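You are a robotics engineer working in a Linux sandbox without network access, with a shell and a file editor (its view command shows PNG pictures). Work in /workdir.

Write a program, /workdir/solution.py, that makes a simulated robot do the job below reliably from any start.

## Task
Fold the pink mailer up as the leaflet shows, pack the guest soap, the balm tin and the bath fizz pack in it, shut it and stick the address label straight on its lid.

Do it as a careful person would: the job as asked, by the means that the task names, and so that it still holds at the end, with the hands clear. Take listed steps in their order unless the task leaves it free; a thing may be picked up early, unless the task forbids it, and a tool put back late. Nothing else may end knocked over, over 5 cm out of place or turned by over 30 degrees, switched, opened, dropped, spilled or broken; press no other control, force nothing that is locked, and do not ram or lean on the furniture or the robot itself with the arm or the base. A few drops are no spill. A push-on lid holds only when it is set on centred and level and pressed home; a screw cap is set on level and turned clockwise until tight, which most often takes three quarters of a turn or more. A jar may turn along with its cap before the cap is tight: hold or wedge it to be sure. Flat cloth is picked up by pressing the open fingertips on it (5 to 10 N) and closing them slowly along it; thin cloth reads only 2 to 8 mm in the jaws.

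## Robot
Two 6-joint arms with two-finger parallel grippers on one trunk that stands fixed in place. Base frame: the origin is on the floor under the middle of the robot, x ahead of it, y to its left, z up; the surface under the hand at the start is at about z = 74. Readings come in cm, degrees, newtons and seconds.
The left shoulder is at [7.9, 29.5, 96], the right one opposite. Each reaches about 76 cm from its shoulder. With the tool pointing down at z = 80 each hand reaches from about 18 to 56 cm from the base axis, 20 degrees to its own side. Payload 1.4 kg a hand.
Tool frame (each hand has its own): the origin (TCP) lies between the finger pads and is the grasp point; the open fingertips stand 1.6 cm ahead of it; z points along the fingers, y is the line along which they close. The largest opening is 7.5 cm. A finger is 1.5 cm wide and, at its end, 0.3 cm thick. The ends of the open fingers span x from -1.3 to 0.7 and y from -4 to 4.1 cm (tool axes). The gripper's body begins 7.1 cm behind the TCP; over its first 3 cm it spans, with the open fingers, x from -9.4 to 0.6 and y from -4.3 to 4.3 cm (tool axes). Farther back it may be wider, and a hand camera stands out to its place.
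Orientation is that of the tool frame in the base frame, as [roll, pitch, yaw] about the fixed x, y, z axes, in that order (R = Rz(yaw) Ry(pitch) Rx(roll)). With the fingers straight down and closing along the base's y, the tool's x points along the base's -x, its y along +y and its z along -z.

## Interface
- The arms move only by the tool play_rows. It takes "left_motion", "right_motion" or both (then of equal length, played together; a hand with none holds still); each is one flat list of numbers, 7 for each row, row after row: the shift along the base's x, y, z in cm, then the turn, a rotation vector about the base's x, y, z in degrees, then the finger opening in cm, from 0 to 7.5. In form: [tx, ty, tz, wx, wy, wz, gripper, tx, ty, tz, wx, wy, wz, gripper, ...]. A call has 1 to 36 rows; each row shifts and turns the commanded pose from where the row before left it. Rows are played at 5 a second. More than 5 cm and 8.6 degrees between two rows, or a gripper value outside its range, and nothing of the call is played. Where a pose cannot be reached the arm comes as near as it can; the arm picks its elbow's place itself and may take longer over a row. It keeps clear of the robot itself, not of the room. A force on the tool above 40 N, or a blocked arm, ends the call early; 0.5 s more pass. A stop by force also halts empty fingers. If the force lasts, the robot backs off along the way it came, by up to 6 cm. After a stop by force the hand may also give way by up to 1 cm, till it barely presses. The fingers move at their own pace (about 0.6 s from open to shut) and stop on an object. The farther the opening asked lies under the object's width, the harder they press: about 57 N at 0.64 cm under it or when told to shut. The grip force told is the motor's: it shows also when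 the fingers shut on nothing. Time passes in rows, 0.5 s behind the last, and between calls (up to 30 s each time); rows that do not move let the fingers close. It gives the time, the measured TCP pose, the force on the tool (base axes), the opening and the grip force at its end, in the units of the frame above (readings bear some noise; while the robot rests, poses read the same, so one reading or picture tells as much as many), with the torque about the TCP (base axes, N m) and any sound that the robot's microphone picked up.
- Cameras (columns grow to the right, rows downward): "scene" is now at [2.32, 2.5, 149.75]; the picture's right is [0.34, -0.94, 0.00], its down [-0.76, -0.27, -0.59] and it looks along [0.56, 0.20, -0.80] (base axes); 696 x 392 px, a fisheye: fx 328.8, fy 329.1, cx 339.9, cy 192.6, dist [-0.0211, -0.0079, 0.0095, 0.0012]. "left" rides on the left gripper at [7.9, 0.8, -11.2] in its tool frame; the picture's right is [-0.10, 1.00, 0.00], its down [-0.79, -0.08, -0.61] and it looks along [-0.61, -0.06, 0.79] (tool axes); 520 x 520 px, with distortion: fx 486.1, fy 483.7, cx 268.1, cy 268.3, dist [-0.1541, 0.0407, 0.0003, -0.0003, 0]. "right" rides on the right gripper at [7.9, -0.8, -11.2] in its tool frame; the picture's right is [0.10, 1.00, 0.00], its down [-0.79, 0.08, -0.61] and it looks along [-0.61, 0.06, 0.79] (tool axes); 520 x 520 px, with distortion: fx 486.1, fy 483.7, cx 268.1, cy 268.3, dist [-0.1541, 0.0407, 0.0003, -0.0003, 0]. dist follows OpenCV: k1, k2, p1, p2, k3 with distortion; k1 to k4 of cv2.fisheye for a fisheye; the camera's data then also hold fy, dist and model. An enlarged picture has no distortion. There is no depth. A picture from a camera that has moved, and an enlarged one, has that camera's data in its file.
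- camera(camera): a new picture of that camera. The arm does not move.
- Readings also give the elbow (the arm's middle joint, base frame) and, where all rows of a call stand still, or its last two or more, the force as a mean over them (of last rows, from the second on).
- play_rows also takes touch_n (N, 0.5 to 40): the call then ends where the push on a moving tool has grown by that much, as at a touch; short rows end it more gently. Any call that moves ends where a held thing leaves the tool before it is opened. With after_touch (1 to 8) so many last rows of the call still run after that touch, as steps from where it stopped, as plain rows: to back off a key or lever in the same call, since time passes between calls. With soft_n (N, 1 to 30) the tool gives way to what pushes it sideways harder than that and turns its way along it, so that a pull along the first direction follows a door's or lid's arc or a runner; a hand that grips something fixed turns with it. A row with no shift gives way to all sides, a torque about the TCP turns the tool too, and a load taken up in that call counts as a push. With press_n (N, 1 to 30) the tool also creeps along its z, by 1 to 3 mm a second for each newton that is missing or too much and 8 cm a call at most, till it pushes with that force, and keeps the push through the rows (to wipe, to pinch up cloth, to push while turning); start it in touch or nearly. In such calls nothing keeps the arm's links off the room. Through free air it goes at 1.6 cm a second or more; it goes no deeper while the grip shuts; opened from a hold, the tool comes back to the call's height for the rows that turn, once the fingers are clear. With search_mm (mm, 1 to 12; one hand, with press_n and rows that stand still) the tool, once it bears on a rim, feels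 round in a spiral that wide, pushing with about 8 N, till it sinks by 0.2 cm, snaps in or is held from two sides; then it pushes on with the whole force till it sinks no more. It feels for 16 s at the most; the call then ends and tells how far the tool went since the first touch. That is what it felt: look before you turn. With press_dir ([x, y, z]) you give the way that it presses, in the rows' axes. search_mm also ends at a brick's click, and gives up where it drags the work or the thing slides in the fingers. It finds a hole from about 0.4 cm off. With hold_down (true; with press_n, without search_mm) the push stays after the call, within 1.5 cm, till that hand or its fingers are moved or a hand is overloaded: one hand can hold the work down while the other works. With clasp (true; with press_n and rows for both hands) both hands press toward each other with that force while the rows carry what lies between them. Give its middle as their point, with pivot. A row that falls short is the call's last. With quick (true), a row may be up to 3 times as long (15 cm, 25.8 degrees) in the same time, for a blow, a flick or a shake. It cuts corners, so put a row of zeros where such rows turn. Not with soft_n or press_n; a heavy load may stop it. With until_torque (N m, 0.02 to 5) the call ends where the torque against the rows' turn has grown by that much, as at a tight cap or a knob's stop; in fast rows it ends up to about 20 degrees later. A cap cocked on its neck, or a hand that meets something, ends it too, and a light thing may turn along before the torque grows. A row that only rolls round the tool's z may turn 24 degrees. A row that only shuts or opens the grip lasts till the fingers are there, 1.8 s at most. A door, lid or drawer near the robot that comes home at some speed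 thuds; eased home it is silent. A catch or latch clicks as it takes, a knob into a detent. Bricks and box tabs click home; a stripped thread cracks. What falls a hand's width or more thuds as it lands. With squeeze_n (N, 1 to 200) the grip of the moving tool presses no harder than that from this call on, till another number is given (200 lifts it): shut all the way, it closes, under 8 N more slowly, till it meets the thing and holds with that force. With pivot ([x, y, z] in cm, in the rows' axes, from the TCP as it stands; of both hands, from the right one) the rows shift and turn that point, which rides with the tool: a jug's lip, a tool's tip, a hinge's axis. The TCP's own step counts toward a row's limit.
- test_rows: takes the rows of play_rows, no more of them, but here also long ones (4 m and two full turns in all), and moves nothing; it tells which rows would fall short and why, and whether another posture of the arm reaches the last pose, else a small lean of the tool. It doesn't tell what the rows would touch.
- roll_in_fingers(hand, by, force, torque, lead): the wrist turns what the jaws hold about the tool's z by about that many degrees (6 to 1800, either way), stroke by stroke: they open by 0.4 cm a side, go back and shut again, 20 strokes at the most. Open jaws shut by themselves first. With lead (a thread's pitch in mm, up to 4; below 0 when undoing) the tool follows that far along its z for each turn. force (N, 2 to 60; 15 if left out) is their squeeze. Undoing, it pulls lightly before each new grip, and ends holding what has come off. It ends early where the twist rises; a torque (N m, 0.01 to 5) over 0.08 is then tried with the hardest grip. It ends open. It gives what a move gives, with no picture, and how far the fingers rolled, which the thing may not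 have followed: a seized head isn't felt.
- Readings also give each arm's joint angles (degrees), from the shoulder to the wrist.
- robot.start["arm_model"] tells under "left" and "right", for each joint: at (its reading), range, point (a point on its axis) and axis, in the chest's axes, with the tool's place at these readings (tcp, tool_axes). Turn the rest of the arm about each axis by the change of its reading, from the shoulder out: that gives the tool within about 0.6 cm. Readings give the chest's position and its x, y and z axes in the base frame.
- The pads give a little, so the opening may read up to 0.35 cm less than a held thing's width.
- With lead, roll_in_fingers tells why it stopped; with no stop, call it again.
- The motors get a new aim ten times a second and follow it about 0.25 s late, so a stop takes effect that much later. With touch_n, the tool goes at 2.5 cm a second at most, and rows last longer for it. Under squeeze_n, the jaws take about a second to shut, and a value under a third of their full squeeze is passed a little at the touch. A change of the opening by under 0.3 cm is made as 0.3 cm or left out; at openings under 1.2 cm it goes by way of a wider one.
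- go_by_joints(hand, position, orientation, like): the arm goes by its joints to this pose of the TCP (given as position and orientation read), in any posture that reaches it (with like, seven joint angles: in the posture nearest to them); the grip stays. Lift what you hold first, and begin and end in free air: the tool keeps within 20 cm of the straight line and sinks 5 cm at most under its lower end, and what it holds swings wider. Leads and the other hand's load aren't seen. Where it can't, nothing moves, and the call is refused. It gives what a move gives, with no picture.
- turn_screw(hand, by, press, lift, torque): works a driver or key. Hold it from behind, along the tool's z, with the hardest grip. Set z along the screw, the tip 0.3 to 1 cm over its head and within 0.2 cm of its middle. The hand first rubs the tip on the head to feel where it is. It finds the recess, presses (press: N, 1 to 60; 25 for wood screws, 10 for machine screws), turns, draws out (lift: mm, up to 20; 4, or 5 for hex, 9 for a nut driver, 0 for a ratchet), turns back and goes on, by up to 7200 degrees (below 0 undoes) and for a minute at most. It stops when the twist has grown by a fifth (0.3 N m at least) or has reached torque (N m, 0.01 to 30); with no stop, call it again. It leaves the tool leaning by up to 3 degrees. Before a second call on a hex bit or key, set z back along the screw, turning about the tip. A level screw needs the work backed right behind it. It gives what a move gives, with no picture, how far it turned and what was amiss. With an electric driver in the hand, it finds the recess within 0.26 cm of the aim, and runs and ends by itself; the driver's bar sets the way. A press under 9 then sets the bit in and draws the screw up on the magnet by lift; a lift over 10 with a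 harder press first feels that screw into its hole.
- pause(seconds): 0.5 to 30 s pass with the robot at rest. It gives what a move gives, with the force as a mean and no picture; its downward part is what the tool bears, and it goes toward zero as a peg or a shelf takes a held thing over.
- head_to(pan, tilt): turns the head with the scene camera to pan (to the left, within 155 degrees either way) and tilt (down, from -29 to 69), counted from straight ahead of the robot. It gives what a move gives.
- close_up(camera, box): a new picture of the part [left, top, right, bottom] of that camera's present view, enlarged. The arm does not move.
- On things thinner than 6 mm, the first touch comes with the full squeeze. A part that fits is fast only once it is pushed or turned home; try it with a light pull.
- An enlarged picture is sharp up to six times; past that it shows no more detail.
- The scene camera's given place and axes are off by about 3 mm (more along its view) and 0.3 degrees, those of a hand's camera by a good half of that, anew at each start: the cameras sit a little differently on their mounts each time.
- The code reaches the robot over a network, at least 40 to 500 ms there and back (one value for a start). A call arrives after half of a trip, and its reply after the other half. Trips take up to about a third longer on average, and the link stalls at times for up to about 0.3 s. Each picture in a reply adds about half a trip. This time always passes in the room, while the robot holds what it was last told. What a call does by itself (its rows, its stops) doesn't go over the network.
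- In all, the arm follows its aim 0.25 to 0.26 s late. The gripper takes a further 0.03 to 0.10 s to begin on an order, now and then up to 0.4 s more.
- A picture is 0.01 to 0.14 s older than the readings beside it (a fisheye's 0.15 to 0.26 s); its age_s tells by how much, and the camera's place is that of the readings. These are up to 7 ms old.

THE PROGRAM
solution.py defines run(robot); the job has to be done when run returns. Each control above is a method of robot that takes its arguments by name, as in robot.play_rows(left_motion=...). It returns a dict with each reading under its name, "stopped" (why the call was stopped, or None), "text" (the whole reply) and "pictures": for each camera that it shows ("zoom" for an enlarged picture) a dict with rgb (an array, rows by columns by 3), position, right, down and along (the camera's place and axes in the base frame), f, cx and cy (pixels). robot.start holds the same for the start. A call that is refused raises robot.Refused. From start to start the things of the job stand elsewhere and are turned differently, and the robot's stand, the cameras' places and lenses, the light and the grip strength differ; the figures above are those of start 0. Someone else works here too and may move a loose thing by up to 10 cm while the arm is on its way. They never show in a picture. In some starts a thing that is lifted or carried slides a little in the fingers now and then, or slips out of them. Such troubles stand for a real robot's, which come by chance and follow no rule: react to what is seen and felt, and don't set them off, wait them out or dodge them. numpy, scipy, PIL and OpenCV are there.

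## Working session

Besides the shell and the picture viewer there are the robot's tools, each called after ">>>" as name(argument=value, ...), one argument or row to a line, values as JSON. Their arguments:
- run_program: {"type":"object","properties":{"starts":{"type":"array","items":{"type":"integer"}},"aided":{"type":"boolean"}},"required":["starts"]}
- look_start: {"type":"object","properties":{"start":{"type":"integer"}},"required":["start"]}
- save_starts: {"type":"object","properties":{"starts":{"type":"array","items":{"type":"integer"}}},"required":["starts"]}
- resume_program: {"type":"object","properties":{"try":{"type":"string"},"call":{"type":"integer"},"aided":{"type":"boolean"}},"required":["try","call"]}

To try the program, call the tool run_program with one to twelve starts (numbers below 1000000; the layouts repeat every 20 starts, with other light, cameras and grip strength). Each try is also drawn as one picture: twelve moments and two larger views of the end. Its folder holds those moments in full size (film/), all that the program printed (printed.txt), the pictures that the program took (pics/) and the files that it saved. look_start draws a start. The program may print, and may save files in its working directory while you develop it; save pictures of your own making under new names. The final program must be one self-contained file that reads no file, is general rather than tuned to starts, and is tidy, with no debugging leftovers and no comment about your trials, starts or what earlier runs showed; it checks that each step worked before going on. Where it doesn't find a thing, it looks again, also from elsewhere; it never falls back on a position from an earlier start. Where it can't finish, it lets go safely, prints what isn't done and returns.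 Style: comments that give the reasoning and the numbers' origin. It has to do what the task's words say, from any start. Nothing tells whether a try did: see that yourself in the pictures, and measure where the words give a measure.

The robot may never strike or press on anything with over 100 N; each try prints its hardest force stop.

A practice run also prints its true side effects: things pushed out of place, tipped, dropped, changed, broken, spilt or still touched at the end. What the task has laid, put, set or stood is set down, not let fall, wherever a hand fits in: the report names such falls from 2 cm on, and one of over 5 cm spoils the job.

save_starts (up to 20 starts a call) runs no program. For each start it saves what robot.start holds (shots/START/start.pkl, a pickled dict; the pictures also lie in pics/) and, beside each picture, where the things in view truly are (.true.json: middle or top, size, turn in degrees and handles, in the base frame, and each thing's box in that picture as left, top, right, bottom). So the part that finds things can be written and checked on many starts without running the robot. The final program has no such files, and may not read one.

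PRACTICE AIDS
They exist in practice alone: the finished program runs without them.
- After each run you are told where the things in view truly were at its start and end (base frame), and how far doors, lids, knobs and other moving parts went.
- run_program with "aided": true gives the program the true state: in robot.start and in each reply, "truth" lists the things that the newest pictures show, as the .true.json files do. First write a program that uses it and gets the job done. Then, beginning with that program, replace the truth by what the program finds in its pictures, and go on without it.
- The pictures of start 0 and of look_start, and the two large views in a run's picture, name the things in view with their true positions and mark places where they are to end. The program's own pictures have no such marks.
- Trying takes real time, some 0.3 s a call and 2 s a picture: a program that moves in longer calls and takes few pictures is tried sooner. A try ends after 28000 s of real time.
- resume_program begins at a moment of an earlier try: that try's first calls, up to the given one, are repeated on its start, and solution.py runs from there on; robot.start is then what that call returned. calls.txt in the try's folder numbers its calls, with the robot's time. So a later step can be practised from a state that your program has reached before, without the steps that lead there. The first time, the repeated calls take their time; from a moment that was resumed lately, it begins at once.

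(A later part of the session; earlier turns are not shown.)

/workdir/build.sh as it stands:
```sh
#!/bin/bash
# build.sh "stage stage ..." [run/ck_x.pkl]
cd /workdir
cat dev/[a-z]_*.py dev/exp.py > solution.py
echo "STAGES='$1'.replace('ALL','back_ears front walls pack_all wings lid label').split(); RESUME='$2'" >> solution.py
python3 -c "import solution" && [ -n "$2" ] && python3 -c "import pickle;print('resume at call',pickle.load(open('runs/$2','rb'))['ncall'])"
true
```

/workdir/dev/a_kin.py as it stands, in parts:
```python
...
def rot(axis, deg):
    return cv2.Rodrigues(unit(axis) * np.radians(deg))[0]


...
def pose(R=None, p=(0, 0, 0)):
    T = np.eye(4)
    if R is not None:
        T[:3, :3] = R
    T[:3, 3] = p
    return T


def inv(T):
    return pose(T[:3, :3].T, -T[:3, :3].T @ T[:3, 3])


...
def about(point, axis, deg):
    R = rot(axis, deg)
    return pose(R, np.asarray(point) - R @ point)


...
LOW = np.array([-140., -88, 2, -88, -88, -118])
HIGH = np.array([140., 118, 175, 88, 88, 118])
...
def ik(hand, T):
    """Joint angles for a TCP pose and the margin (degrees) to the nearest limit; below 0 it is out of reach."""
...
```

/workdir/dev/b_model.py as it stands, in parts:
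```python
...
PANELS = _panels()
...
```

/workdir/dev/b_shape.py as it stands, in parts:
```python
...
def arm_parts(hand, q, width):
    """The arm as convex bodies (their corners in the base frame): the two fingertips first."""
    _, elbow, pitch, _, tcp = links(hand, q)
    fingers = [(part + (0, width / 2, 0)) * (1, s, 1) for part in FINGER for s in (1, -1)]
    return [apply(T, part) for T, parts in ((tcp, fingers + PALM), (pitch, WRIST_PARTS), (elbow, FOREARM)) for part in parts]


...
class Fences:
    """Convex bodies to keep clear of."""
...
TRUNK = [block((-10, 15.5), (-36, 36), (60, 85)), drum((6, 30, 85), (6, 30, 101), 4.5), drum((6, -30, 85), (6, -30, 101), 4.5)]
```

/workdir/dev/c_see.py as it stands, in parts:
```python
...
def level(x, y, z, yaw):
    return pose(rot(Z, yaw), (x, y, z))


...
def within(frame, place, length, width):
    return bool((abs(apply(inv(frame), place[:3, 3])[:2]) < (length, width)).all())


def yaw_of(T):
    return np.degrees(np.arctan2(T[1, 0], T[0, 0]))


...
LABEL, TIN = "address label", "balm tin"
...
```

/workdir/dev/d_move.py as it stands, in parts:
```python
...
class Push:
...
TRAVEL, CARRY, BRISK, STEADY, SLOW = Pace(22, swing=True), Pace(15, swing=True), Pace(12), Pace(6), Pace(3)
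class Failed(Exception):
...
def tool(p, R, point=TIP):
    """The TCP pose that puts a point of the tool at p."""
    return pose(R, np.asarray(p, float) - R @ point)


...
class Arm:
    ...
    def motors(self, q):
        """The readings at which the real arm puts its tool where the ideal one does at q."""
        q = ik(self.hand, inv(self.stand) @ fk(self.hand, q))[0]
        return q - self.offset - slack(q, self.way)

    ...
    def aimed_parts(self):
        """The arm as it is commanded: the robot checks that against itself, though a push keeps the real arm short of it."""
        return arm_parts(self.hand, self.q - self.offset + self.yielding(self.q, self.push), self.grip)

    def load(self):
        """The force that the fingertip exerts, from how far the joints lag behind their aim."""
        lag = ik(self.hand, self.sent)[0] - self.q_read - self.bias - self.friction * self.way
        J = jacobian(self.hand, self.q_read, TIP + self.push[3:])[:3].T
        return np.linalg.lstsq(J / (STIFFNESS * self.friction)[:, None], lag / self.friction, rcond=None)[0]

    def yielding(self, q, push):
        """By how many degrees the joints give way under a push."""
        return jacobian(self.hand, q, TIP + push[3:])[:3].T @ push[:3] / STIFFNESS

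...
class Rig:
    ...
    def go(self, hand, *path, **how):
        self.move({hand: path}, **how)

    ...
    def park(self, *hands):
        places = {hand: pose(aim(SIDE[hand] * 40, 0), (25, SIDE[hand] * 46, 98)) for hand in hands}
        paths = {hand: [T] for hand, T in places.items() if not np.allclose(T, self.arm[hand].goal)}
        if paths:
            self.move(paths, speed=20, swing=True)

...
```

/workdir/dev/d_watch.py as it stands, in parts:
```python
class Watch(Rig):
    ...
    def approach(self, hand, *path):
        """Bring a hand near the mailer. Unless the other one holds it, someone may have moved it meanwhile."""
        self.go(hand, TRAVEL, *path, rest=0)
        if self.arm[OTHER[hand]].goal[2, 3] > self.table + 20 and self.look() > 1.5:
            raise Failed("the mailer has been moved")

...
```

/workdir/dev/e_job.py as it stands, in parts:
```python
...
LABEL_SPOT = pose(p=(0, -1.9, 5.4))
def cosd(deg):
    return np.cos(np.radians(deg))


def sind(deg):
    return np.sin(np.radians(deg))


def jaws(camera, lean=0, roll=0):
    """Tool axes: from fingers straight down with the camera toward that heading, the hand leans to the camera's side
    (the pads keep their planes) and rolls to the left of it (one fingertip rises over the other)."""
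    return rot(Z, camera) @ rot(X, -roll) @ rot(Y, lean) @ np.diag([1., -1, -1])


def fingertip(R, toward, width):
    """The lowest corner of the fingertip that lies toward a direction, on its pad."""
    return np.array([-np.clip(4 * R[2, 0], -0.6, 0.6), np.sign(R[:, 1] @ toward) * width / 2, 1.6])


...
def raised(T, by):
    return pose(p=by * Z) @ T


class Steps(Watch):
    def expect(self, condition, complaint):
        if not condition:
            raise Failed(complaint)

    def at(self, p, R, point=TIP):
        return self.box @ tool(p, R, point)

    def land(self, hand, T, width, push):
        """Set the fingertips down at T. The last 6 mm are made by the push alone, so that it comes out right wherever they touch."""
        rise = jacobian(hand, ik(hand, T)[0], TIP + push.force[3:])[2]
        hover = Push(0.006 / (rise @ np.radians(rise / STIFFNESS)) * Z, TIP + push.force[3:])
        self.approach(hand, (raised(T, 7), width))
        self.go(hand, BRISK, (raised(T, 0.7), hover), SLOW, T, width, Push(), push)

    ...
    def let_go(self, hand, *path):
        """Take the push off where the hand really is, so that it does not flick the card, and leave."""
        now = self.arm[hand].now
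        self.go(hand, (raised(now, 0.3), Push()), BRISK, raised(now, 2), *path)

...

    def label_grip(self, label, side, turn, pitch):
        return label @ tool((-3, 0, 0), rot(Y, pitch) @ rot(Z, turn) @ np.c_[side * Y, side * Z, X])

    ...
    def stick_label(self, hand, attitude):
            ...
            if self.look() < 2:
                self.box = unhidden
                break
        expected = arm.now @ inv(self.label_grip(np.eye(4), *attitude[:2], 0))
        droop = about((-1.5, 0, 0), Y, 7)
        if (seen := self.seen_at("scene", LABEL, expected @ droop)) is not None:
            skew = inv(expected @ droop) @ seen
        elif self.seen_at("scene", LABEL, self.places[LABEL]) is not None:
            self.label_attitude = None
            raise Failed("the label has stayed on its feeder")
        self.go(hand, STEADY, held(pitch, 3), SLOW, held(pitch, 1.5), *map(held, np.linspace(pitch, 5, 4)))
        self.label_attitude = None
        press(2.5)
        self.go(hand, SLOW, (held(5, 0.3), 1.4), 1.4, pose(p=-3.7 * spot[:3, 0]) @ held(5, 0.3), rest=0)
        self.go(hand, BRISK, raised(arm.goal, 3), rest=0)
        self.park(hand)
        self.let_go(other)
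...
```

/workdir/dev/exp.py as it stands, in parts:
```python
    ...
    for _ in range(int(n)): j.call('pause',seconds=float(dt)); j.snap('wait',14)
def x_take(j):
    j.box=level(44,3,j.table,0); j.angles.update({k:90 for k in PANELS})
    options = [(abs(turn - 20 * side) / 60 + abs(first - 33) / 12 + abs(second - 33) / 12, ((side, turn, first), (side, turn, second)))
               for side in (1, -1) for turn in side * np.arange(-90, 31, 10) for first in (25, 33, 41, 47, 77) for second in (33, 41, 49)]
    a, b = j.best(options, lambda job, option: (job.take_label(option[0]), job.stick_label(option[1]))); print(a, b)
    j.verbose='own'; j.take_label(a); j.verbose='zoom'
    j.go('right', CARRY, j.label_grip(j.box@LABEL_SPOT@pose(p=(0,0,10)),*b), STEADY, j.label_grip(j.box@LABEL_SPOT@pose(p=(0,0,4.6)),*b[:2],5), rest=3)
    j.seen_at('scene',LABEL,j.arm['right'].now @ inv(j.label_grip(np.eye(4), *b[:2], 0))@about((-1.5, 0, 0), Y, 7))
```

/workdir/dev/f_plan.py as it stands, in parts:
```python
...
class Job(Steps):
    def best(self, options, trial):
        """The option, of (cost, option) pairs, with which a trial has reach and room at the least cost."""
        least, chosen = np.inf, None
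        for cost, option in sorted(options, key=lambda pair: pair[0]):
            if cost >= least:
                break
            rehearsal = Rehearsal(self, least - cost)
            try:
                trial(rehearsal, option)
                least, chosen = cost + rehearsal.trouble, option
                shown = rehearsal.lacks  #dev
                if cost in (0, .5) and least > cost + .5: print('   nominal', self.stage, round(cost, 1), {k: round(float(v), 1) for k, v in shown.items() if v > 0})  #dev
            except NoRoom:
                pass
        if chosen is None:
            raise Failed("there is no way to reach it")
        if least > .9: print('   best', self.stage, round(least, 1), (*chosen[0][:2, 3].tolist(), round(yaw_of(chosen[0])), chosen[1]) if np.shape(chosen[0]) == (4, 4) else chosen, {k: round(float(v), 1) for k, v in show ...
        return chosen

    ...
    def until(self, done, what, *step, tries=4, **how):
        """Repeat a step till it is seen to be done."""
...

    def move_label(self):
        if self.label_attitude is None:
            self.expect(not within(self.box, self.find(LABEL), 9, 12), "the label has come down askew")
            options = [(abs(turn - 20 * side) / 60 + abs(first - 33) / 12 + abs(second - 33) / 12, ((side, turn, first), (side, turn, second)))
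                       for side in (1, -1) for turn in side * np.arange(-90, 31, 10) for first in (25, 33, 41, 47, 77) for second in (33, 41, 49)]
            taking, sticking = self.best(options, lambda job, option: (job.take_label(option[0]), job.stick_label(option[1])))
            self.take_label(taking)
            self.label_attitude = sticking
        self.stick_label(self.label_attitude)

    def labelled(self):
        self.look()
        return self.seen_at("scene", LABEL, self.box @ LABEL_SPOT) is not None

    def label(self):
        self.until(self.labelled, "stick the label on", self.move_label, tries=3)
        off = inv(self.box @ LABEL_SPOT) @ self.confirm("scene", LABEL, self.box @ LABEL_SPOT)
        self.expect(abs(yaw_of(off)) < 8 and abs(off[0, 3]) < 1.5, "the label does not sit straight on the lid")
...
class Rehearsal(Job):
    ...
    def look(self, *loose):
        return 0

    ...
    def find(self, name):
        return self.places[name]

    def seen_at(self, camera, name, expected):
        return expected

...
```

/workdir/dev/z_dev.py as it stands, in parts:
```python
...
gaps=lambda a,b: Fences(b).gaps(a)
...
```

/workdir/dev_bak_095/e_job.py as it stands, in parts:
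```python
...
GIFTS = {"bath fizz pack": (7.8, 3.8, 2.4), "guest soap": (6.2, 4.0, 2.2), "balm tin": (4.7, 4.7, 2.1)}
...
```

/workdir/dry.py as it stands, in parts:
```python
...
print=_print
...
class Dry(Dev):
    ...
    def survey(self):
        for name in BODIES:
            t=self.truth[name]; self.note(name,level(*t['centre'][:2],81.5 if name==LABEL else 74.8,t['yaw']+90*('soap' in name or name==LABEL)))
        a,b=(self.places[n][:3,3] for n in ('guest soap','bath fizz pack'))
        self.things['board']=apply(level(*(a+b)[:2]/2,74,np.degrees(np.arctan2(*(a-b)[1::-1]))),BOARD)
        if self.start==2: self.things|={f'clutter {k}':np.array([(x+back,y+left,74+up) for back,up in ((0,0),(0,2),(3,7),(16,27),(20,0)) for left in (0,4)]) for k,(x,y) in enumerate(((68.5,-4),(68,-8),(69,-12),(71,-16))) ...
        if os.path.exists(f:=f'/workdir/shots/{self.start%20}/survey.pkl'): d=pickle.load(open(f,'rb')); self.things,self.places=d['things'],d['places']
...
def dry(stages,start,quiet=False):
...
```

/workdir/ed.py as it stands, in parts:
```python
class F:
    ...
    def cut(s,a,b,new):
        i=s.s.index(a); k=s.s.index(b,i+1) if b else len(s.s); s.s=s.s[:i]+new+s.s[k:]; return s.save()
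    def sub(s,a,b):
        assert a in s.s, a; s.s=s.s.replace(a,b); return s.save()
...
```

View /workdir/pics/m.png

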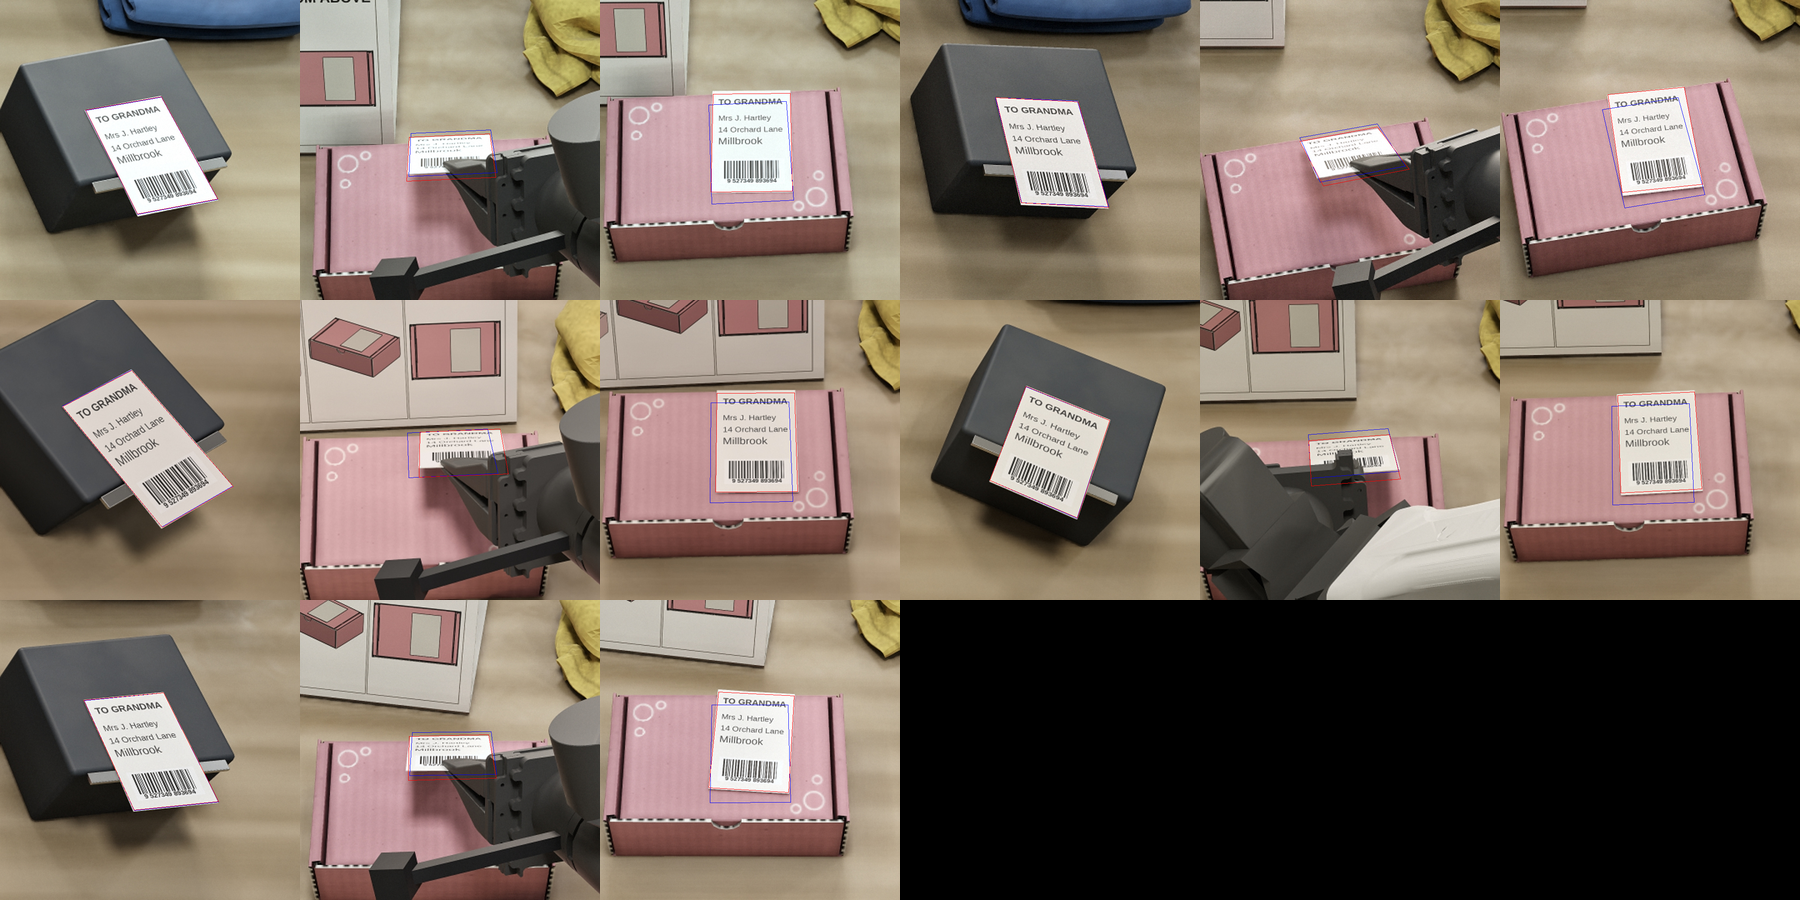

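```bash
cd /workdir; PYTHONPATH=. python3 - <<'E'
from ed import F
s=open('dev/e_job.py').read()
a=s.index("    def label_grip(self")
s=s[:a]+'''    def swivel(self, turn):
        """Turn the shut box to the left. Pushed at the left end of its back wall, it turns about a point 4 cm right of its middle."""
        R, pivot = jaws(95, 30), (0, -4.3, 0)
        behind = self.at((7.5, 7, 3), R)
        self.approach("left", (raised(behind, 6), 0))
        self.go("left", STEADY, behind, *(self.box @ about(pivot, Z, angle) @ tool((5.7, 7, 3), R) for angle in np.linspace(0, turn, 4)))
        self.box = self.box @ about(pivot, Z, turn)
        self.go("left", self.at((7.5, 7, 3), R), BRISK, self.at((7.5, 7, 9), R), rest=0)
        self.park("left")
        self.look()

    def take_label(self, grip, pitch):
        def held(u, z):
            return label @ pose(p=(u, 0, z)) @ pitched(grip, pitch)

        def under(u, z, width):
            return label @ tool((u, 1, z), R, fingertip(R, -X, width)), width

        label, R = self.places[LABEL], pitched(grip, pitch)[:3, :3]
        if pitch < 60:
            self.go("right", TRAVEL, (held(-1 - 4.5 * cosd(pitch), 4.5 * sind(pitch)), 3.4), rest=2)
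            self.go("right", STEADY, held(-2, 0.2), SLOW, held(0, 0.2), rest=2)
            self.go("right", (held(0, 0.3), 1.2), 0, 0, 0, SLOW, held(0, 2), rest=0)
        else:
            self.go("right", TRAVEL, under(-5, 6, 7.4), STEADY, under(-5.3, 0, 7.4), SLOW, under(-4.7, -1.8, 7.4), rest=2)
            self.go("right", SLOW, under(-3.9, -1.1, 7.4), under(-3.3, 0.5, 6), under(-2.5, 0.6, 2), under(-2.3, 0.4, 1.2), 0, 0, 0, rest=0)
            label = label @ pose(p=1.5 * X)
        self.go("right", SLOW, held(0.7, 4), held(0.7, 7), BRISK, held(0, 11))

    def stick_label(self, grip, pitch):
        arm, R = self.arm["right"], jaws(100 if grip[1, 2] > 0 else 75, 45)
        point, skew = fingertip(R, X, 0), np.eye(4)

        def held(rise, z=0):
            return spot @ pose(p=(7.5 - 7.5 * cosd(rise), 0, 7.5 * sind(rise) + z)) @ pitched(inv(skew) @ grip, pitch)

        def press(u):
            self.land("left", spot @ tool((u, 0, 0), R, point), 2, Push(-7 * Z, point))

        self.look()
        for _ in range(3):
            unhidden, spot = self.box, self.box @ LABEL_SPOT
            self.go("right", CARRY, raised(spot, 11) @ pitched(grip, 8), rest=3)
            if self.look() < 2:
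                self.box = unhidden
                break
        expected = arm.now @ inv(grip) @ about((-1.5, 0, 0), Y, 7)
        if (seen := self.seen_at("scene", LABEL, expected)) is not None:
            skew = inv(expected) @ seen
        elif self.seen_at("scene", LABEL, self.places[LABEL]) is not None:
            self.label_held = None
            raise Failed("the label has stayed on its feeder")
        self.go("right", STEADY, held(pitch, 3), SLOW, held(pitch, 1.5), *map(held, np.linspace(pitch, 5, 4)))
        self.label_held = None
        press(2.5)
        self.go("right", SLOW, (held(5, 0.3), 1.4), 1.4, pose(p=-3.7 * spot[:3, 0]) @ held(5, 0.3), rest=0)
        self.go("right", BRISK, raised(arm.goal, 3), rest=0)
        self.park("right")
        self.let_go("left")
        press(-2.2)
        self.let_go("left", raised(self.arm["left"].now, 8))
        self.park("left")
'''
s=s.replace('''class Steps(Watch):''','''def label_grip(side, turn, u=-3, v=0):
    """The tool's place on the flat label, turned from its length, with the camera to one side."""
    return tool((u, v, 0), rot(Z, turn) @ np.c_[side * Y, side * Z, X])


def pitched(grip, pitch):
    """The same grip with the label's end bent up."""
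    return about((-3, 0, 0), Y, pitch) @ grip


class Steps(Watch):''')
open('dev/e_job.py','w').write(s)
F('d_move').sub("self.label_attitude","self.label_held").sub("self.q - self.offset + self.yielding(self.q, self.push), self.grip)","self.motors(self.q) + self.yielding(self.q, self.push), self.grip)")
F('f_').cut("    def move_label(self):","    def labelled(self):",'''    def move_label(self):
        def work(job, option):
            grip, first, second, yaw = option
            job.until(lambda: yaw_of(job.box) > yaw - 6, "turn the box", lambda: job.swivel(yaw - yaw_of(job.box)))
            job.take_label(grip, first)
            job.label_held = grip, second
            job.stick_label(grip, second)

        if self.label_held:
            return self.stick_label(*self.label_held)
        self.expect(not within(self.box, self.find(LABEL), 9, 12), "the label has come down askew")
        options = [(abs(turn - 20) / 60 + abs(first - 33) / 12 + abs(second - 33) / 12, (label_grip(side, side * turn), first, second, -90))
                   for side in (1, -1) for turn in range(-90, 31, 10) for first in (25, 33, 41, 47) for second in (33, 41, 49)]
        options += [(3, (label_grip(-1, -45, -4, 1.7), 72, 33, yaw)) for yaw in (30, 20)]
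        work(self, self.best(options, work))

''')
s=open('dev/exp.py').read()
s=s[:s.index("def x_take")]+'''def x_take(j):
    j.box=level(44,0,j.table,28); j.angles.update({k:90 for k in PANELS})
    g=label_grip(-1, -45, -4, 1.7)
    j.verbose='own'; j.take_label(g,72); j.verbose='zoom'
    j.go('right', CARRY, raised(j.box@LABEL_SPOT,11)@pitched(g,8), rest=3)
    j.seen_at('scene',LABEL,j.arm['right'].now @ inv(g)@about((-1.5, 0, 0), Y, 7))
def x_shut(j,x=45,y=-3): j.box=level(float(x),float(y),j.table,0); j.angles.update({k:90 for k in PANELS}); [j.things.pop(g,0) for g in GIFTS]
'''
open('dev/exp.py','w').write(s)
s=open('dev/f_plan.py').read()
import re
a=s.index("        if least > .9: print('   best'"); b=s.index("\n",a)
s=s[:a]+"""        if least > .9: print('   best', self.stage, round(least, 1), [(*c[:2, 3].round(1).tolist(), round(yaw_of(c))) if np.shape(c) == (4, 4) else c for c in chosen], {k: round(float(v), 1) for k, v in shown.items() if v > 0})  #dev"""+s[b:]
open('dev/f_plan.py','w').write(s)
E
cat ed.py; grep -n "def labelled" -B3 -A3 dev/f_plan.py; ./build.sh "prepare x_take"; DBG=1 python3 dry.py "survey x_shut label" 6;  python3 dry.py "survey x_take" 6; DBG=1 ./D "survey x_shut label" 0 1 2 3 4 5 7 8 9 10 11 12 13 14 15 16 17 18 19
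```

```text
class F:
    def __init__(s,p): s.p=p if '/' in p or p.endswith('.py') else __import__('glob').glob(f'/workdir/dev/{p}*.py')[0]; s.s=open(s.p).read()
    def cut(s,a,b,new):
        i=s.s.index(a); k=s.s.index(b,i+1) if b else len(s.s); s.s=s.s[:i]+new+s.s[k:]; return s.save()
    def sub(s,a,b):
        assert a in s.s, a; s.s=s.s.replace(a,b); return s.save()
    def save(s): open(s.p,'w').write(s.s); return s
265-        options += [(3, (label_grip(-1, -45, -4, 1.7), 72, 33, yaw)) for yaw in (30, 20)]
266-        work(self, self.best(options, work))
267-
268:    def labelled(self):
269-        self.look()
270-        return self.seen_at("scene", LABEL, self.box @ LABEL_SPOT) is not None
271-
   nominal label 0.0 {'trunk:take_label': 11.0, 'shoulder:take_label': 3.4, 'shoulder:stick_label': 3.2}
   best label 10.1 [(-4.4, 0.8, -120), 47, 33, -90] {'trunk:take_label': 7.6, 'reach:stick_label': 0.0, 'hands:stick_label': 1.1}
6 survey t=3 
   x_shut t=3 
   label t=55 hands=1.5[15, 12]@11 cmd hands=-0.6[15, 12]@11 cmd trunk=-2.2[6]@3 trunk=-2.1[4]@3 card=-0.6[2, 3]@10 stuff=0.6[1, 0]@4 joint=4.9[4]@6
6 survey t=3 
   x_take t=23 cmd trunk=1.5[2]@2 trunk=2.3[2]@2 stuff=0.5[0, 3]@3 joint=-1.0[3]@4
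1: best label 1.8 [(-4.6, -0.3, 100), 33, 33, -90] {reach:stick_label: 1.7}
3: best label 1.8 [(-4.6, -0.3, 100), 33, 33, -90] {reach:stick_label: 1.7}
4: best label 1.2 [(-4.5, 0.5, -110), 47, 33, -90] {}
7: best label 1.8 [(-4.6, -0.3, 100), 33, 33, -90] {reach:stick_label: 1.7}
8: best label 1.8 [(-4.6, -0.3, 100), 33, 33, -90] {reach:stick_label: 1.7}
9: best label 1.8 [(-4.6, -0.3, 100), 33, 33, -90] {reach:stick_label: 1.7}
10: best label 1.8 [(-4.6, -0.3, 100), 33, 33, -90] {reach:stick_label: 1.7}
12: best label 3.7 [(-5.1, 2.8, -135), 72, 33, 30] {feeder:take_label: 0.4, hands:stick_label: 0.3}
16: best label 1.8 [(-4.6, -0.3, 100), 33, 33, -90] {reach:stick_label: 1.7}
19: best label 1.6 [(-4.5, 0.5, -110), 33, 33, -90] {reach:take_label: 1.6}
```

```bash
cd /workdir; PYTHONPATH=. python3 - <<'E'
from ed import F
F('e_').sub("def label_grip(side, turn, u=-3, v=0):","def label_grip(side, turn):").sub("return tool((u, v, 0), rot(Z, turn)","return tool((-3, 0, 0), rot(Z, turn)").sub("            label = label @ pose(p=1.5 * X)\n","")
F('f_').sub("label_grip(-1, -45, -4, 1.7)","label_grip(-1, -45)")
F('dev/exp.py').sub("label_grip(-1, -45, -4, 1.7)","label_grip(-1, -45)")
E
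cat > /tmp/l6b.py <<'E'
exec(open('/workdir/dry.py').read().split("CK=None")[0])
for side,turn,yaw in ((1,20,0),(1,0,0),(-1,-20,0),(-1,0,0),(-1,-45,30)):
  for x,y in ((42,-3),(47,3)):
    spot=level(x,y,74,yaw)@LABEL_SPOT; row=[]
    for z,p in ((5,8),(11,8),(5,16),(11,16),(7,24),(7,33)):
        q,m=ik('right',raised(spot,z)@pitched(label_grip(side,turn),p))
        row.append(f"{m:3.0f}[{np.minimum(q-LOW,HIGH-q).argmin()}] {Fences(TRUNK).gaps(arm_parts('right',q,0)).min():4.1f}")
    print(side,turn,yaw,x,' | '.join(row))
E
python3 /tmp/l6b.py
```

```text
1 20 0 42 -26[3] -0.8 |  -7[3]  5.2 |  -8[3]  2.2 |  13[2]  7.9 |  13[5]  7.1 |   9[5] 10.2
1 20 0 47  -5[3]  2.8 |   8[3]  6.4 |  10[3]  4.7 |  17[5]  9.4 |  12[5]  9.1 |   7[5] 12.5
1 0 0 42 -10[3]  0.2 |   8[3]  5.5 |   8[5]  3.2 |   8[5]  8.3 |   1[5]  7.4 |  -4[5] 10.5
1 0 0 47   7[3]  1.6 |  17[5]  6.5 |   8[5]  5.2 |   8[5] 10.4 |   1[5] 10.3 |  -5[5] 13.3
-1 -20 0 42   8[4]  4.3 |   8[4]  6.9 |  14[4]  5.2 |  14[4]  9.0 |  21[4]  8.2 |  29[4] 10.8
-1 -20 0 47   9[4]  6.6 |   9[4] 10.5 |  15[4] 10.1 |  15[4] 12.1 |  22[4] 11.5 |  30[4] 13.9
-1 0 0 42  12[3]  0.6 |  25[3]  5.6 |  30[4]  3.2 |  30[4]  8.2 |  35[4]  7.4 |  42[4] 10.6
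-1 0 0 47  25[3]  2.4 |  28[4]  7.1 |  32[4]  6.1 |  32[4] 10.9 |  36[4] 10.5 |  43[4] 13.6
-1 -45 30 42  13[4]  1.1 |  13[4]  6.1 |  15[4]  4.1 |  15[4]  7.8 |  18[4]  6.0 |  23[4]  7.5
-1 -45 30 47  14[4]  5.3 |  14[4]  8.5 |  16[4]  7.0 |  16[4] 11.3 |  19[4] 11.0 |  23[4] 11.7
```

```bash
cd /workdir; PYTHONPATH=. python3 - <<'E'
from ed import F
F('e_').sub("raised(spot, 11) @ pitched(grip, 8)","raised(spot, 12) @ pitched(grip, 14)")
F('dev/exp.py').sub("raised(j.box@LABEL_SPOT,11)@pitched(g,8)","raised(j.box@LABEL_SPOT,12)@pitched(g,14)")
E
./build.sh "prepare x_take"; DBG=1 python3 dry.py "survey x_shut label" 6;  python3 dry.py "survey x_take" 6; DBG=1 ./D "survey x_shut label" 0 1 2 3 4 5 7 8 9 10 11 12 13 14 15 16 17 18 19
```

```text
   nominal label 0.0 {'trunk:take_label': 11.0, 'shoulder:take_label': 3.4, 'shoulder:stick_label': 3.2}
   best label 7.1 [(-4.1, 1.1, -135), 72, 33, 30] {'feeder:take_label': 0.4, 'reach:take_label': 1.3, 'hands:press': 0.8, 'hands:stick_label': 1.6}
6 survey t=3 
   x_shut t=3 
   label t=74 hands=2.0[6, 11]@15 cmd hands=-0.2[6, 5]@13 cmd trunk=1.5[2]@6 trunk=2.3[2]@6 table=1.8[6]@10 card=-2.4[4, 5]@13 stuff=0.5[0, 0]@7 joint=2.3[3]@8
6 survey t=3 
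   x_take t=22 cmd trunk=1.5[2]@2 trunk=2.3[2]@2 stuff=0.5[0, 3]@3 joint=2.3[3]@4
1: best label 1.4 [(-4.6, -0.3, 100), 33, 33, -90] {reach:stick_label: 1.2}
9: best label 1.4 [(-4.6, -0.3, 100), 33, 33, -90] {reach:stick_label: 1.2}
```

>>> run_program(
  starts=[6],
  aided=true,
)

```text
start 6: the program ran to its end; ended at 84 s after 50 calls; force stops 0; side effects: gift label is still touched; picture: runs/111_start6/film.png
truly, at the start (base frame, cm): pink mailer middle [23.5, 8.1, 74.1], turned -57.0 degrees; guest soap middle [22.4, 47.4, 75.9], turned -150.0 degrees; pink mailer inside top [23.8, 8.3, 74.3], turned -57.0 degrees; balm tin middle [26.3, 40.7, 75.8], turned -150.0 degrees; bath fizz pack middle [30.3, 34.0, 76.0], turned -150.0 degrees; address label middle [23.6, -27.4, 81.5], turned -115.0 degrees; pink mailer right outer wall middle [29.8, -1.6, 74.1], turned to -0.0 degrees (shut 90.0, open 0.0); pink mailer right wall top middle [31.4, -4.1, 74.1], turned to 0.0 degrees (shut 90.0, open 0.0); pink mailer right front ear middle [22.6, -5.6, 74.1], turned to -0.0 degrees (shut 90.0, open 0.0); pink mailer right back ear middle [36.3, 3.3, 74.1], turned to 0.0 degrees (shut 90.0, open 0.0); pink mailer front wall middle [16.6, 3.5, 74.1], turned to 0.0 degrees (shut 90.0, open 0.0); pink mailer right inner wall middle [33.0, -6.6, 74.1], turned to 0.0 degrees (shut 90.0, open 0.0); pink mailer back wall middle [30.5, 12.6, 74.1], turned to -0.0 degrees (shut 90.0, open 0.0); pink mailer left lid wing middle [32.2, 25.1, 74.1], turned to 0.0 degrees (shut 90.0, open 0.0); pink mailer left back ear middle [24.4, 21.7, 74.1], turned to 0.0 degrees (shut 90.0, open 0.0); gift board middle [26.3, 40.7, 74.4], turned -150.0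 degrees
truly, at the end (base frame, cm): pink mailer middle [23.5, 8.1, 74.1], turned -57.0 degrees; pink mailer inside top [23.8, 8.3, 74.3], turned -57.0 degrees; address label middle [44.1, -2.1, 90.4], turned -62.0 degrees; pink mailer right back ear middle [36.3, 3.3, 74.1], turned to 0.0 degrees (shut 90.0, open 0.0); pink mailer right inner wall middle [33.0, -6.6, 74.1], turned to 0.0 degrees (shut 90.0, open 0.0); pink mailer right wall top middle [31.4, -4.1, 74.1], turned to 0.0 degrees (shut 90.0, open 0.0); pink mailer right outer wall middle [29.8, -1.6, 74.1], turned to -0.0 degrees (shut 90.0, open 0.0); pink mailer right lid wing middle [42.6, 9.0, 74.1], turned to 0.0 degrees (shut 90.0, open 0.0); pink mailer right front ear middle [22.6, -5.6, 74.1], turned to -0.0 degrees (shut 90.0, open 0.0); pink mailer back wall middle [30.5, 12.6, 74.1], turned to -0.0 degrees (shut 90.0, open 0.0); yellow t-shirt middle [62.0, -4.6, 76.8], its own corners (two of the hem, then the upper outer ends) [[55.7, -2.8, 74.2], [58.6, -11.5, 74.2], [61.6, -14.2, 74.1], [57.6, 3.6, 74.1]], the middle of its top edge [72.0, -6.7, 74.2], 20% lying open; pink mailer lid middle [37.3, 17.0, 74.1], turned to -0.0 degrees (shut 90.0, open 0.0); pink mailer tuck flap middle [43.8, 21.2, 74.1], turned to -0.0 degrees (shut 90.0, open 0.0); pink mailer front wall middle [16.6, 3.5, 74.1], turned to 0.0 degrees (shut 90.0, open 0.0); pink mailer left lid wing middle [32.2, 25.1, 74.1], turned to 0.0 degrees (shut 90.0, open 0.0); pink mailer left back ear middle [24.4, 21.7, 74.1], turned to 0.0 degrees (shut 90.0, open 0.0)
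truly, parts that move: pink mailer right outer wall turns from 90 (shut) to 0 (open) degrees: -0 at the start, -0 to -0 on the way, -0 at the end; pink mailer right wall top turns from 90 (shut) to 0 (open) degrees: 0 at the start, 0 to 0 on the way, 0 at the end; pink mailer right front ear turns from 90 (shut) to 0 (open) degrees: -0 at the start, -0 to -0 on the way, -0 at the end; pink mailer right back ear turns from 90 (shut) to 0 (open) degrees: 0 at the start, 0 to 0 on the way, 0 at the end; pink mailer front wall turns from 90 (shut) to 0 (open) degrees: 0 at the start, 0 to 0 on the way, 0 at the end; pink mailer right inner wall turns from 90 (shut) to 0 (open) degrees: 0 at the start, 0 to 0 on the way, 0 at the end; pink mailer back wall turns from 90 (shut) to 0 (open) degrees: -0 at the start, -0 to -0 on the way, -0 at the end; pink mailer left lid wing turns from 90 (shut) to 0 (open) degrees: 0 at the start, 0 to 0 on the way, 0 at the end
```

```bash
cd /workdir; ./P 111_start6 41 60 3 480 1
```

```text
42 r[-30.6 -13.2 7.3] e[0.2 0.2 0. ] f[-2.5 -2.7 -2.5] w7.5/0 box[-14.3 16.8 0.1] 5/0
44 r[-31.2 -13.2 8.6] e[-0.1 -0.3 0.1] f[-0.1 0.7 -0.2] w0.0/55 box[-14.3 16.8 0.1] 5/0 label[24.5, -27.8, 83.0] -25.0/0 [81.5, 84.4]
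46 r[-31.7 -12.2 18.2] e[ 0.5 0.2 -0.3] f[-0.3 -0.3 -0. ] w0.0/55 box[-14.3 16.8 0.1] 5/0 label[21.6, -26.2, 89.6] -25.0/74 [85.1, 94.0]
48 r[-2.9 -1.9 17.6] e[ 0.1 -0. 0.2] f[-0.7 0.1 -0.6] w0.0/55 box[-14.3 16.8 0.1] 5/0 label[44.1, -2.1, 90.4] 28.0/22 [88.8, 92.0]
   confirm 49 label [-0.3 -0.5  0.2  0. ]
```

View /workdir/pics/m.png

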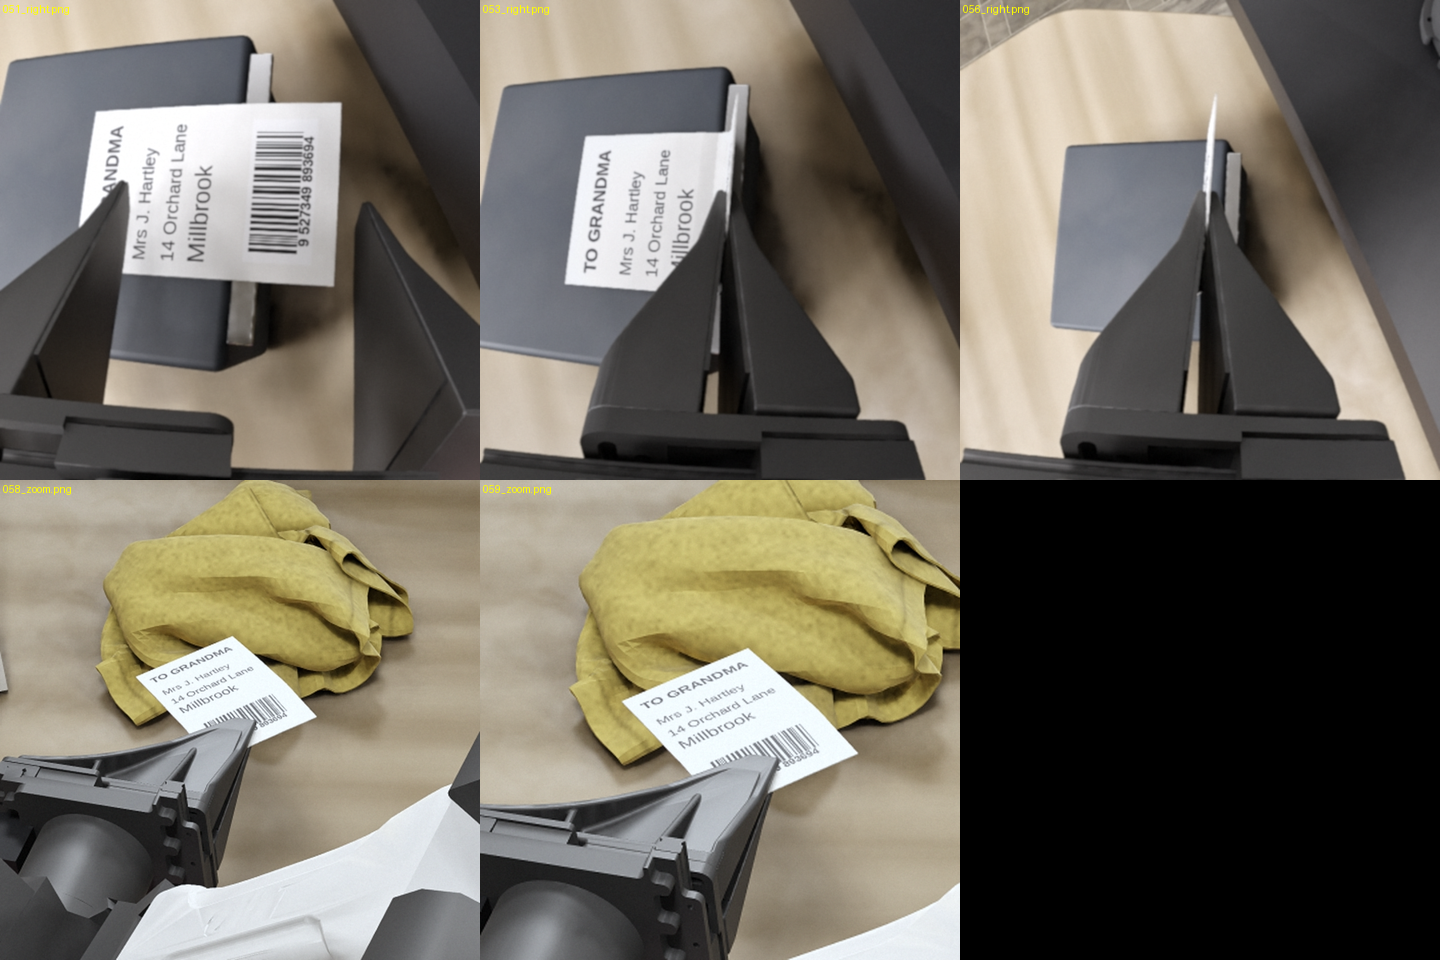

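```bash
cd /workdir; PYTHONPATH=. python3 - <<'E'
from ed import F
F('e_').sub("""        arm, R = self.arm["right"], jaws(100 if grip[1, 2] > 0 else 75, 45)
        point, skew = fingertip(R, X, 0), np.eye(4)
""","""        arm, R = self.arm["right"], jaws(np.interp(grip[1, 2], (-0.7, 0.1), (50, 100)), 45)
        point, skew, low = fingertip(R, X, 0), np.eye(4), np.interp(-grip[0, 0], (0.35, 0.7), (5, 17))
""").sub("np.linspace(pitch, 5, 4)","np.linspace(pitch, low, 4)").sub("held(5, 0.3)","held(low, 0.3)").sub("BRISK, held(0, 11))","BRISK, held(0.7, 10))")
E
DBG=1 python3 dry.py "survey x_shut label" 6; DBG=1 python3 dry.py "survey x_shut:40:-6 label" 6; time DBG=1 ./D ALL 6 2 11 13 17 19
```

```text
   nominal label 0.0 {'trunk:take_label': 11.0, 'shoulder:take_label': 3.4, 'shoulder:stick_label': 3.4}
   best label 3.5 [(-4.1, 1.1, -135), 72, 33, 30] {'feeder:take_label': 0.4, 'reach:take_label': 0.1}
6 survey t=3 
   x_shut t=3 
   label t=74 cmd hands=1.0[3, 1]@13 cmd trunk=1.5[2]@6 trunk=2.3[2]@6 card=-1.0[4, 5]@13 stuff=0.5[0, 0]@7 joint=4.8[3]@8
   nominal label 0.0 {'trunk:take_label': 11.0, 'shoulder:take_label': 3.4, 'shoulder:stick_label': 3.4}
   best label 5.0 [(-4.1, 1.1, -135), 72, 33, 20] {'feeder:take_label': 0.4, 'reach:take_label': 0.1, 'trunk:stick_label': 1.5}
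6 survey t=3 
   x_shut:40:-6 t=3 
   label t=75 cmd hands=1.2[3, 1]@13 cmd trunk=1.4[8]@13 trunk=0.8[8]@13 card=-0.9[4, 5]@13 stuff=0.5[0, 0]@7 joint=4.8[3]@8
2: best back_ears 7.6 [left, -20, 90] {feeder:pull_free: 1.5, clutter:pull_free: 5.8} best pack_all 1.2 [180, -6, 0] {} route left 14.0 -1.3 best wings 1.7 [(48.0, 1.0, 0), None] {}
11: best pack_all 0.9 [0, 0, 0] {mailer:take_gift: 0.6} best wings 1.7 [(48.0, 1.0, 0), None] {}
13: best back_ears 0.9 [((0, 14.5), (0, -14.5)), 140] {clutter:drag: 0.5} best wings 1.7 [(48.0, 1.0, 0), None] {}
17: best wings 1.7 [(48.0, 1.0, 0), None] {}
19: best wings 1.7 [(48.0, 1.0, 0), None] {}
6: best back_ears 11.4 [(26.0, 4.0, -10), None] {trunk:stroke: 8.9} best back_ears 1.0 [((15, 6), (0, -14.5)), 115] {} best back_ears 1.3 [((15, 6), (0, -14.5)), 95] {} best back_ears 10.8 [(26.0, 4.0, -10), None] {trunk:stroke: 8.6} best front 3.5 [(36.0, 8.0, 0), left] {trunk:fold_front: 1.6} best front 4.9 [(36.0, 8.0, 0), right] {board:park: 0.6, clutter:park: 0.8, trunk:fold_front: 1.6} best front 2.6 [(36.0, 8.0, 0), right] {trunk:fold_front: 1.6} best front 1.0 [(36.0, 8.0, 0), right] {} best front 1.0 [(36.0, 0.0, 0), left] {} best walls 1.7 [(43.0, 6.0, 0), left] {feeder:roll_over: 0.1} best pack_all 1.3 [180, 0, 0] {bath:take_gift: 0.7} best pack_all 2.1 [0, 0, -16] {} best wings 1.9 [(46.0, -1.0, 10), None] {} best label 4.5 [(-4.1, 1.1, -135), 72, 33, 20] {clutter:swivel: 0.1, clutter:park: 0.1, clutter:take_label: 0.1, feeder:take_label: 0.4, reach:take_label: 0.1, clutter:stick_label: 0.1, clutter:press: 0.1, reach:press: 0.3}
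real	1m41.973s
user	3m10.500s
sys	0m0.427s
```

```bash
cd /workdir; python3 dry.py ALL 6 | grep -v "best\|nominal"; python3 - <<'E'
exec(open('/workdir/dry.py').read().split("CK=None")[0])
d=pickle.load(open('shots/6/survey.pkl','rb'))
print([(int(v[0,1]),float(v[0,0])) for k,v in d['things'].items() if 'clutter' in k])
E
```

```text
6 survey t=3 
   back_ears t=159 cmd trunk=2.3[6]@10 trunk=4.1[6]@13 stuff=0.8[9, 3]@20
   front t=331 hands=2.0[5, 4]@127 cmd hands=1.6[6, 1]@81 cmd trunk=2.3[9]@120 trunk=2.6[9]@120 card=-1.8[2, 14]@108 stuff=0.9[9, 3]@101
   walls t=437 hands=0.4[4, 6]@133 cmd hands=1.6[11, 11]@155 card=-3.4[2, 7]@181 stuff=0.9[9, 3]@142
   pack_all t=521 cmd trunk=1.9[9]@198 trunk=2.3[9]@197 card=-0.5[2, 11]@183 stuff=0.3[9, 0]@189 joint=3.0[3]@212
   wings t=623 cmd trunk=2.1[9]@216 card=-1.3[3, 10]@228 stuff=1.1[9, 5]@251
   lid t=690 cmd trunk=3.7[12]@263 card=-0.5[2, 3]@259 joint=7.1[3]@260
   label t=760 cmd hands=1.0[15, 13]@282 cmd trunk=1.5[2]@274 trunk=2.3[2]@274 card=-0.9[4, 5]@281 stuff=0.5[0, 0]@275 joint=4.8[3]@276
[(-42, 52.5), (-38, 52.5), (-34, 53.0), (-30, 53.5), (-26, 81.0), (-18, 62.0), (-14, 59.5), (-10, 55.0), (-6, 54.5), (-2, 55.0), (2, 55.5), (6, 79.0), (10, 57.5), (14, 56.5), (18, 55.5), (22, 54.5), (26, 53.5), (30, 52.5), (34, 51.0), (38, 50.5), (42, 49.5), (46, 48.0), (50, 47.5), (54, 48.0)]
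```

View /workdir/runs/111_start6/pics/048_zoom.png

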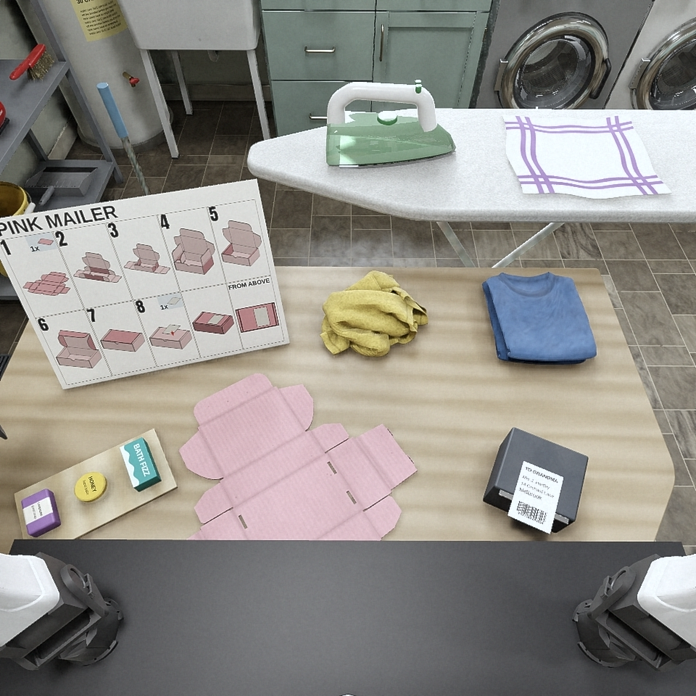

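```bash
cd /workdir; ./build.sh "prepare x_v ALL"; rm -rf dev_bak_110; cp -r dev dev_bak_112
```

```text
(no output)
```

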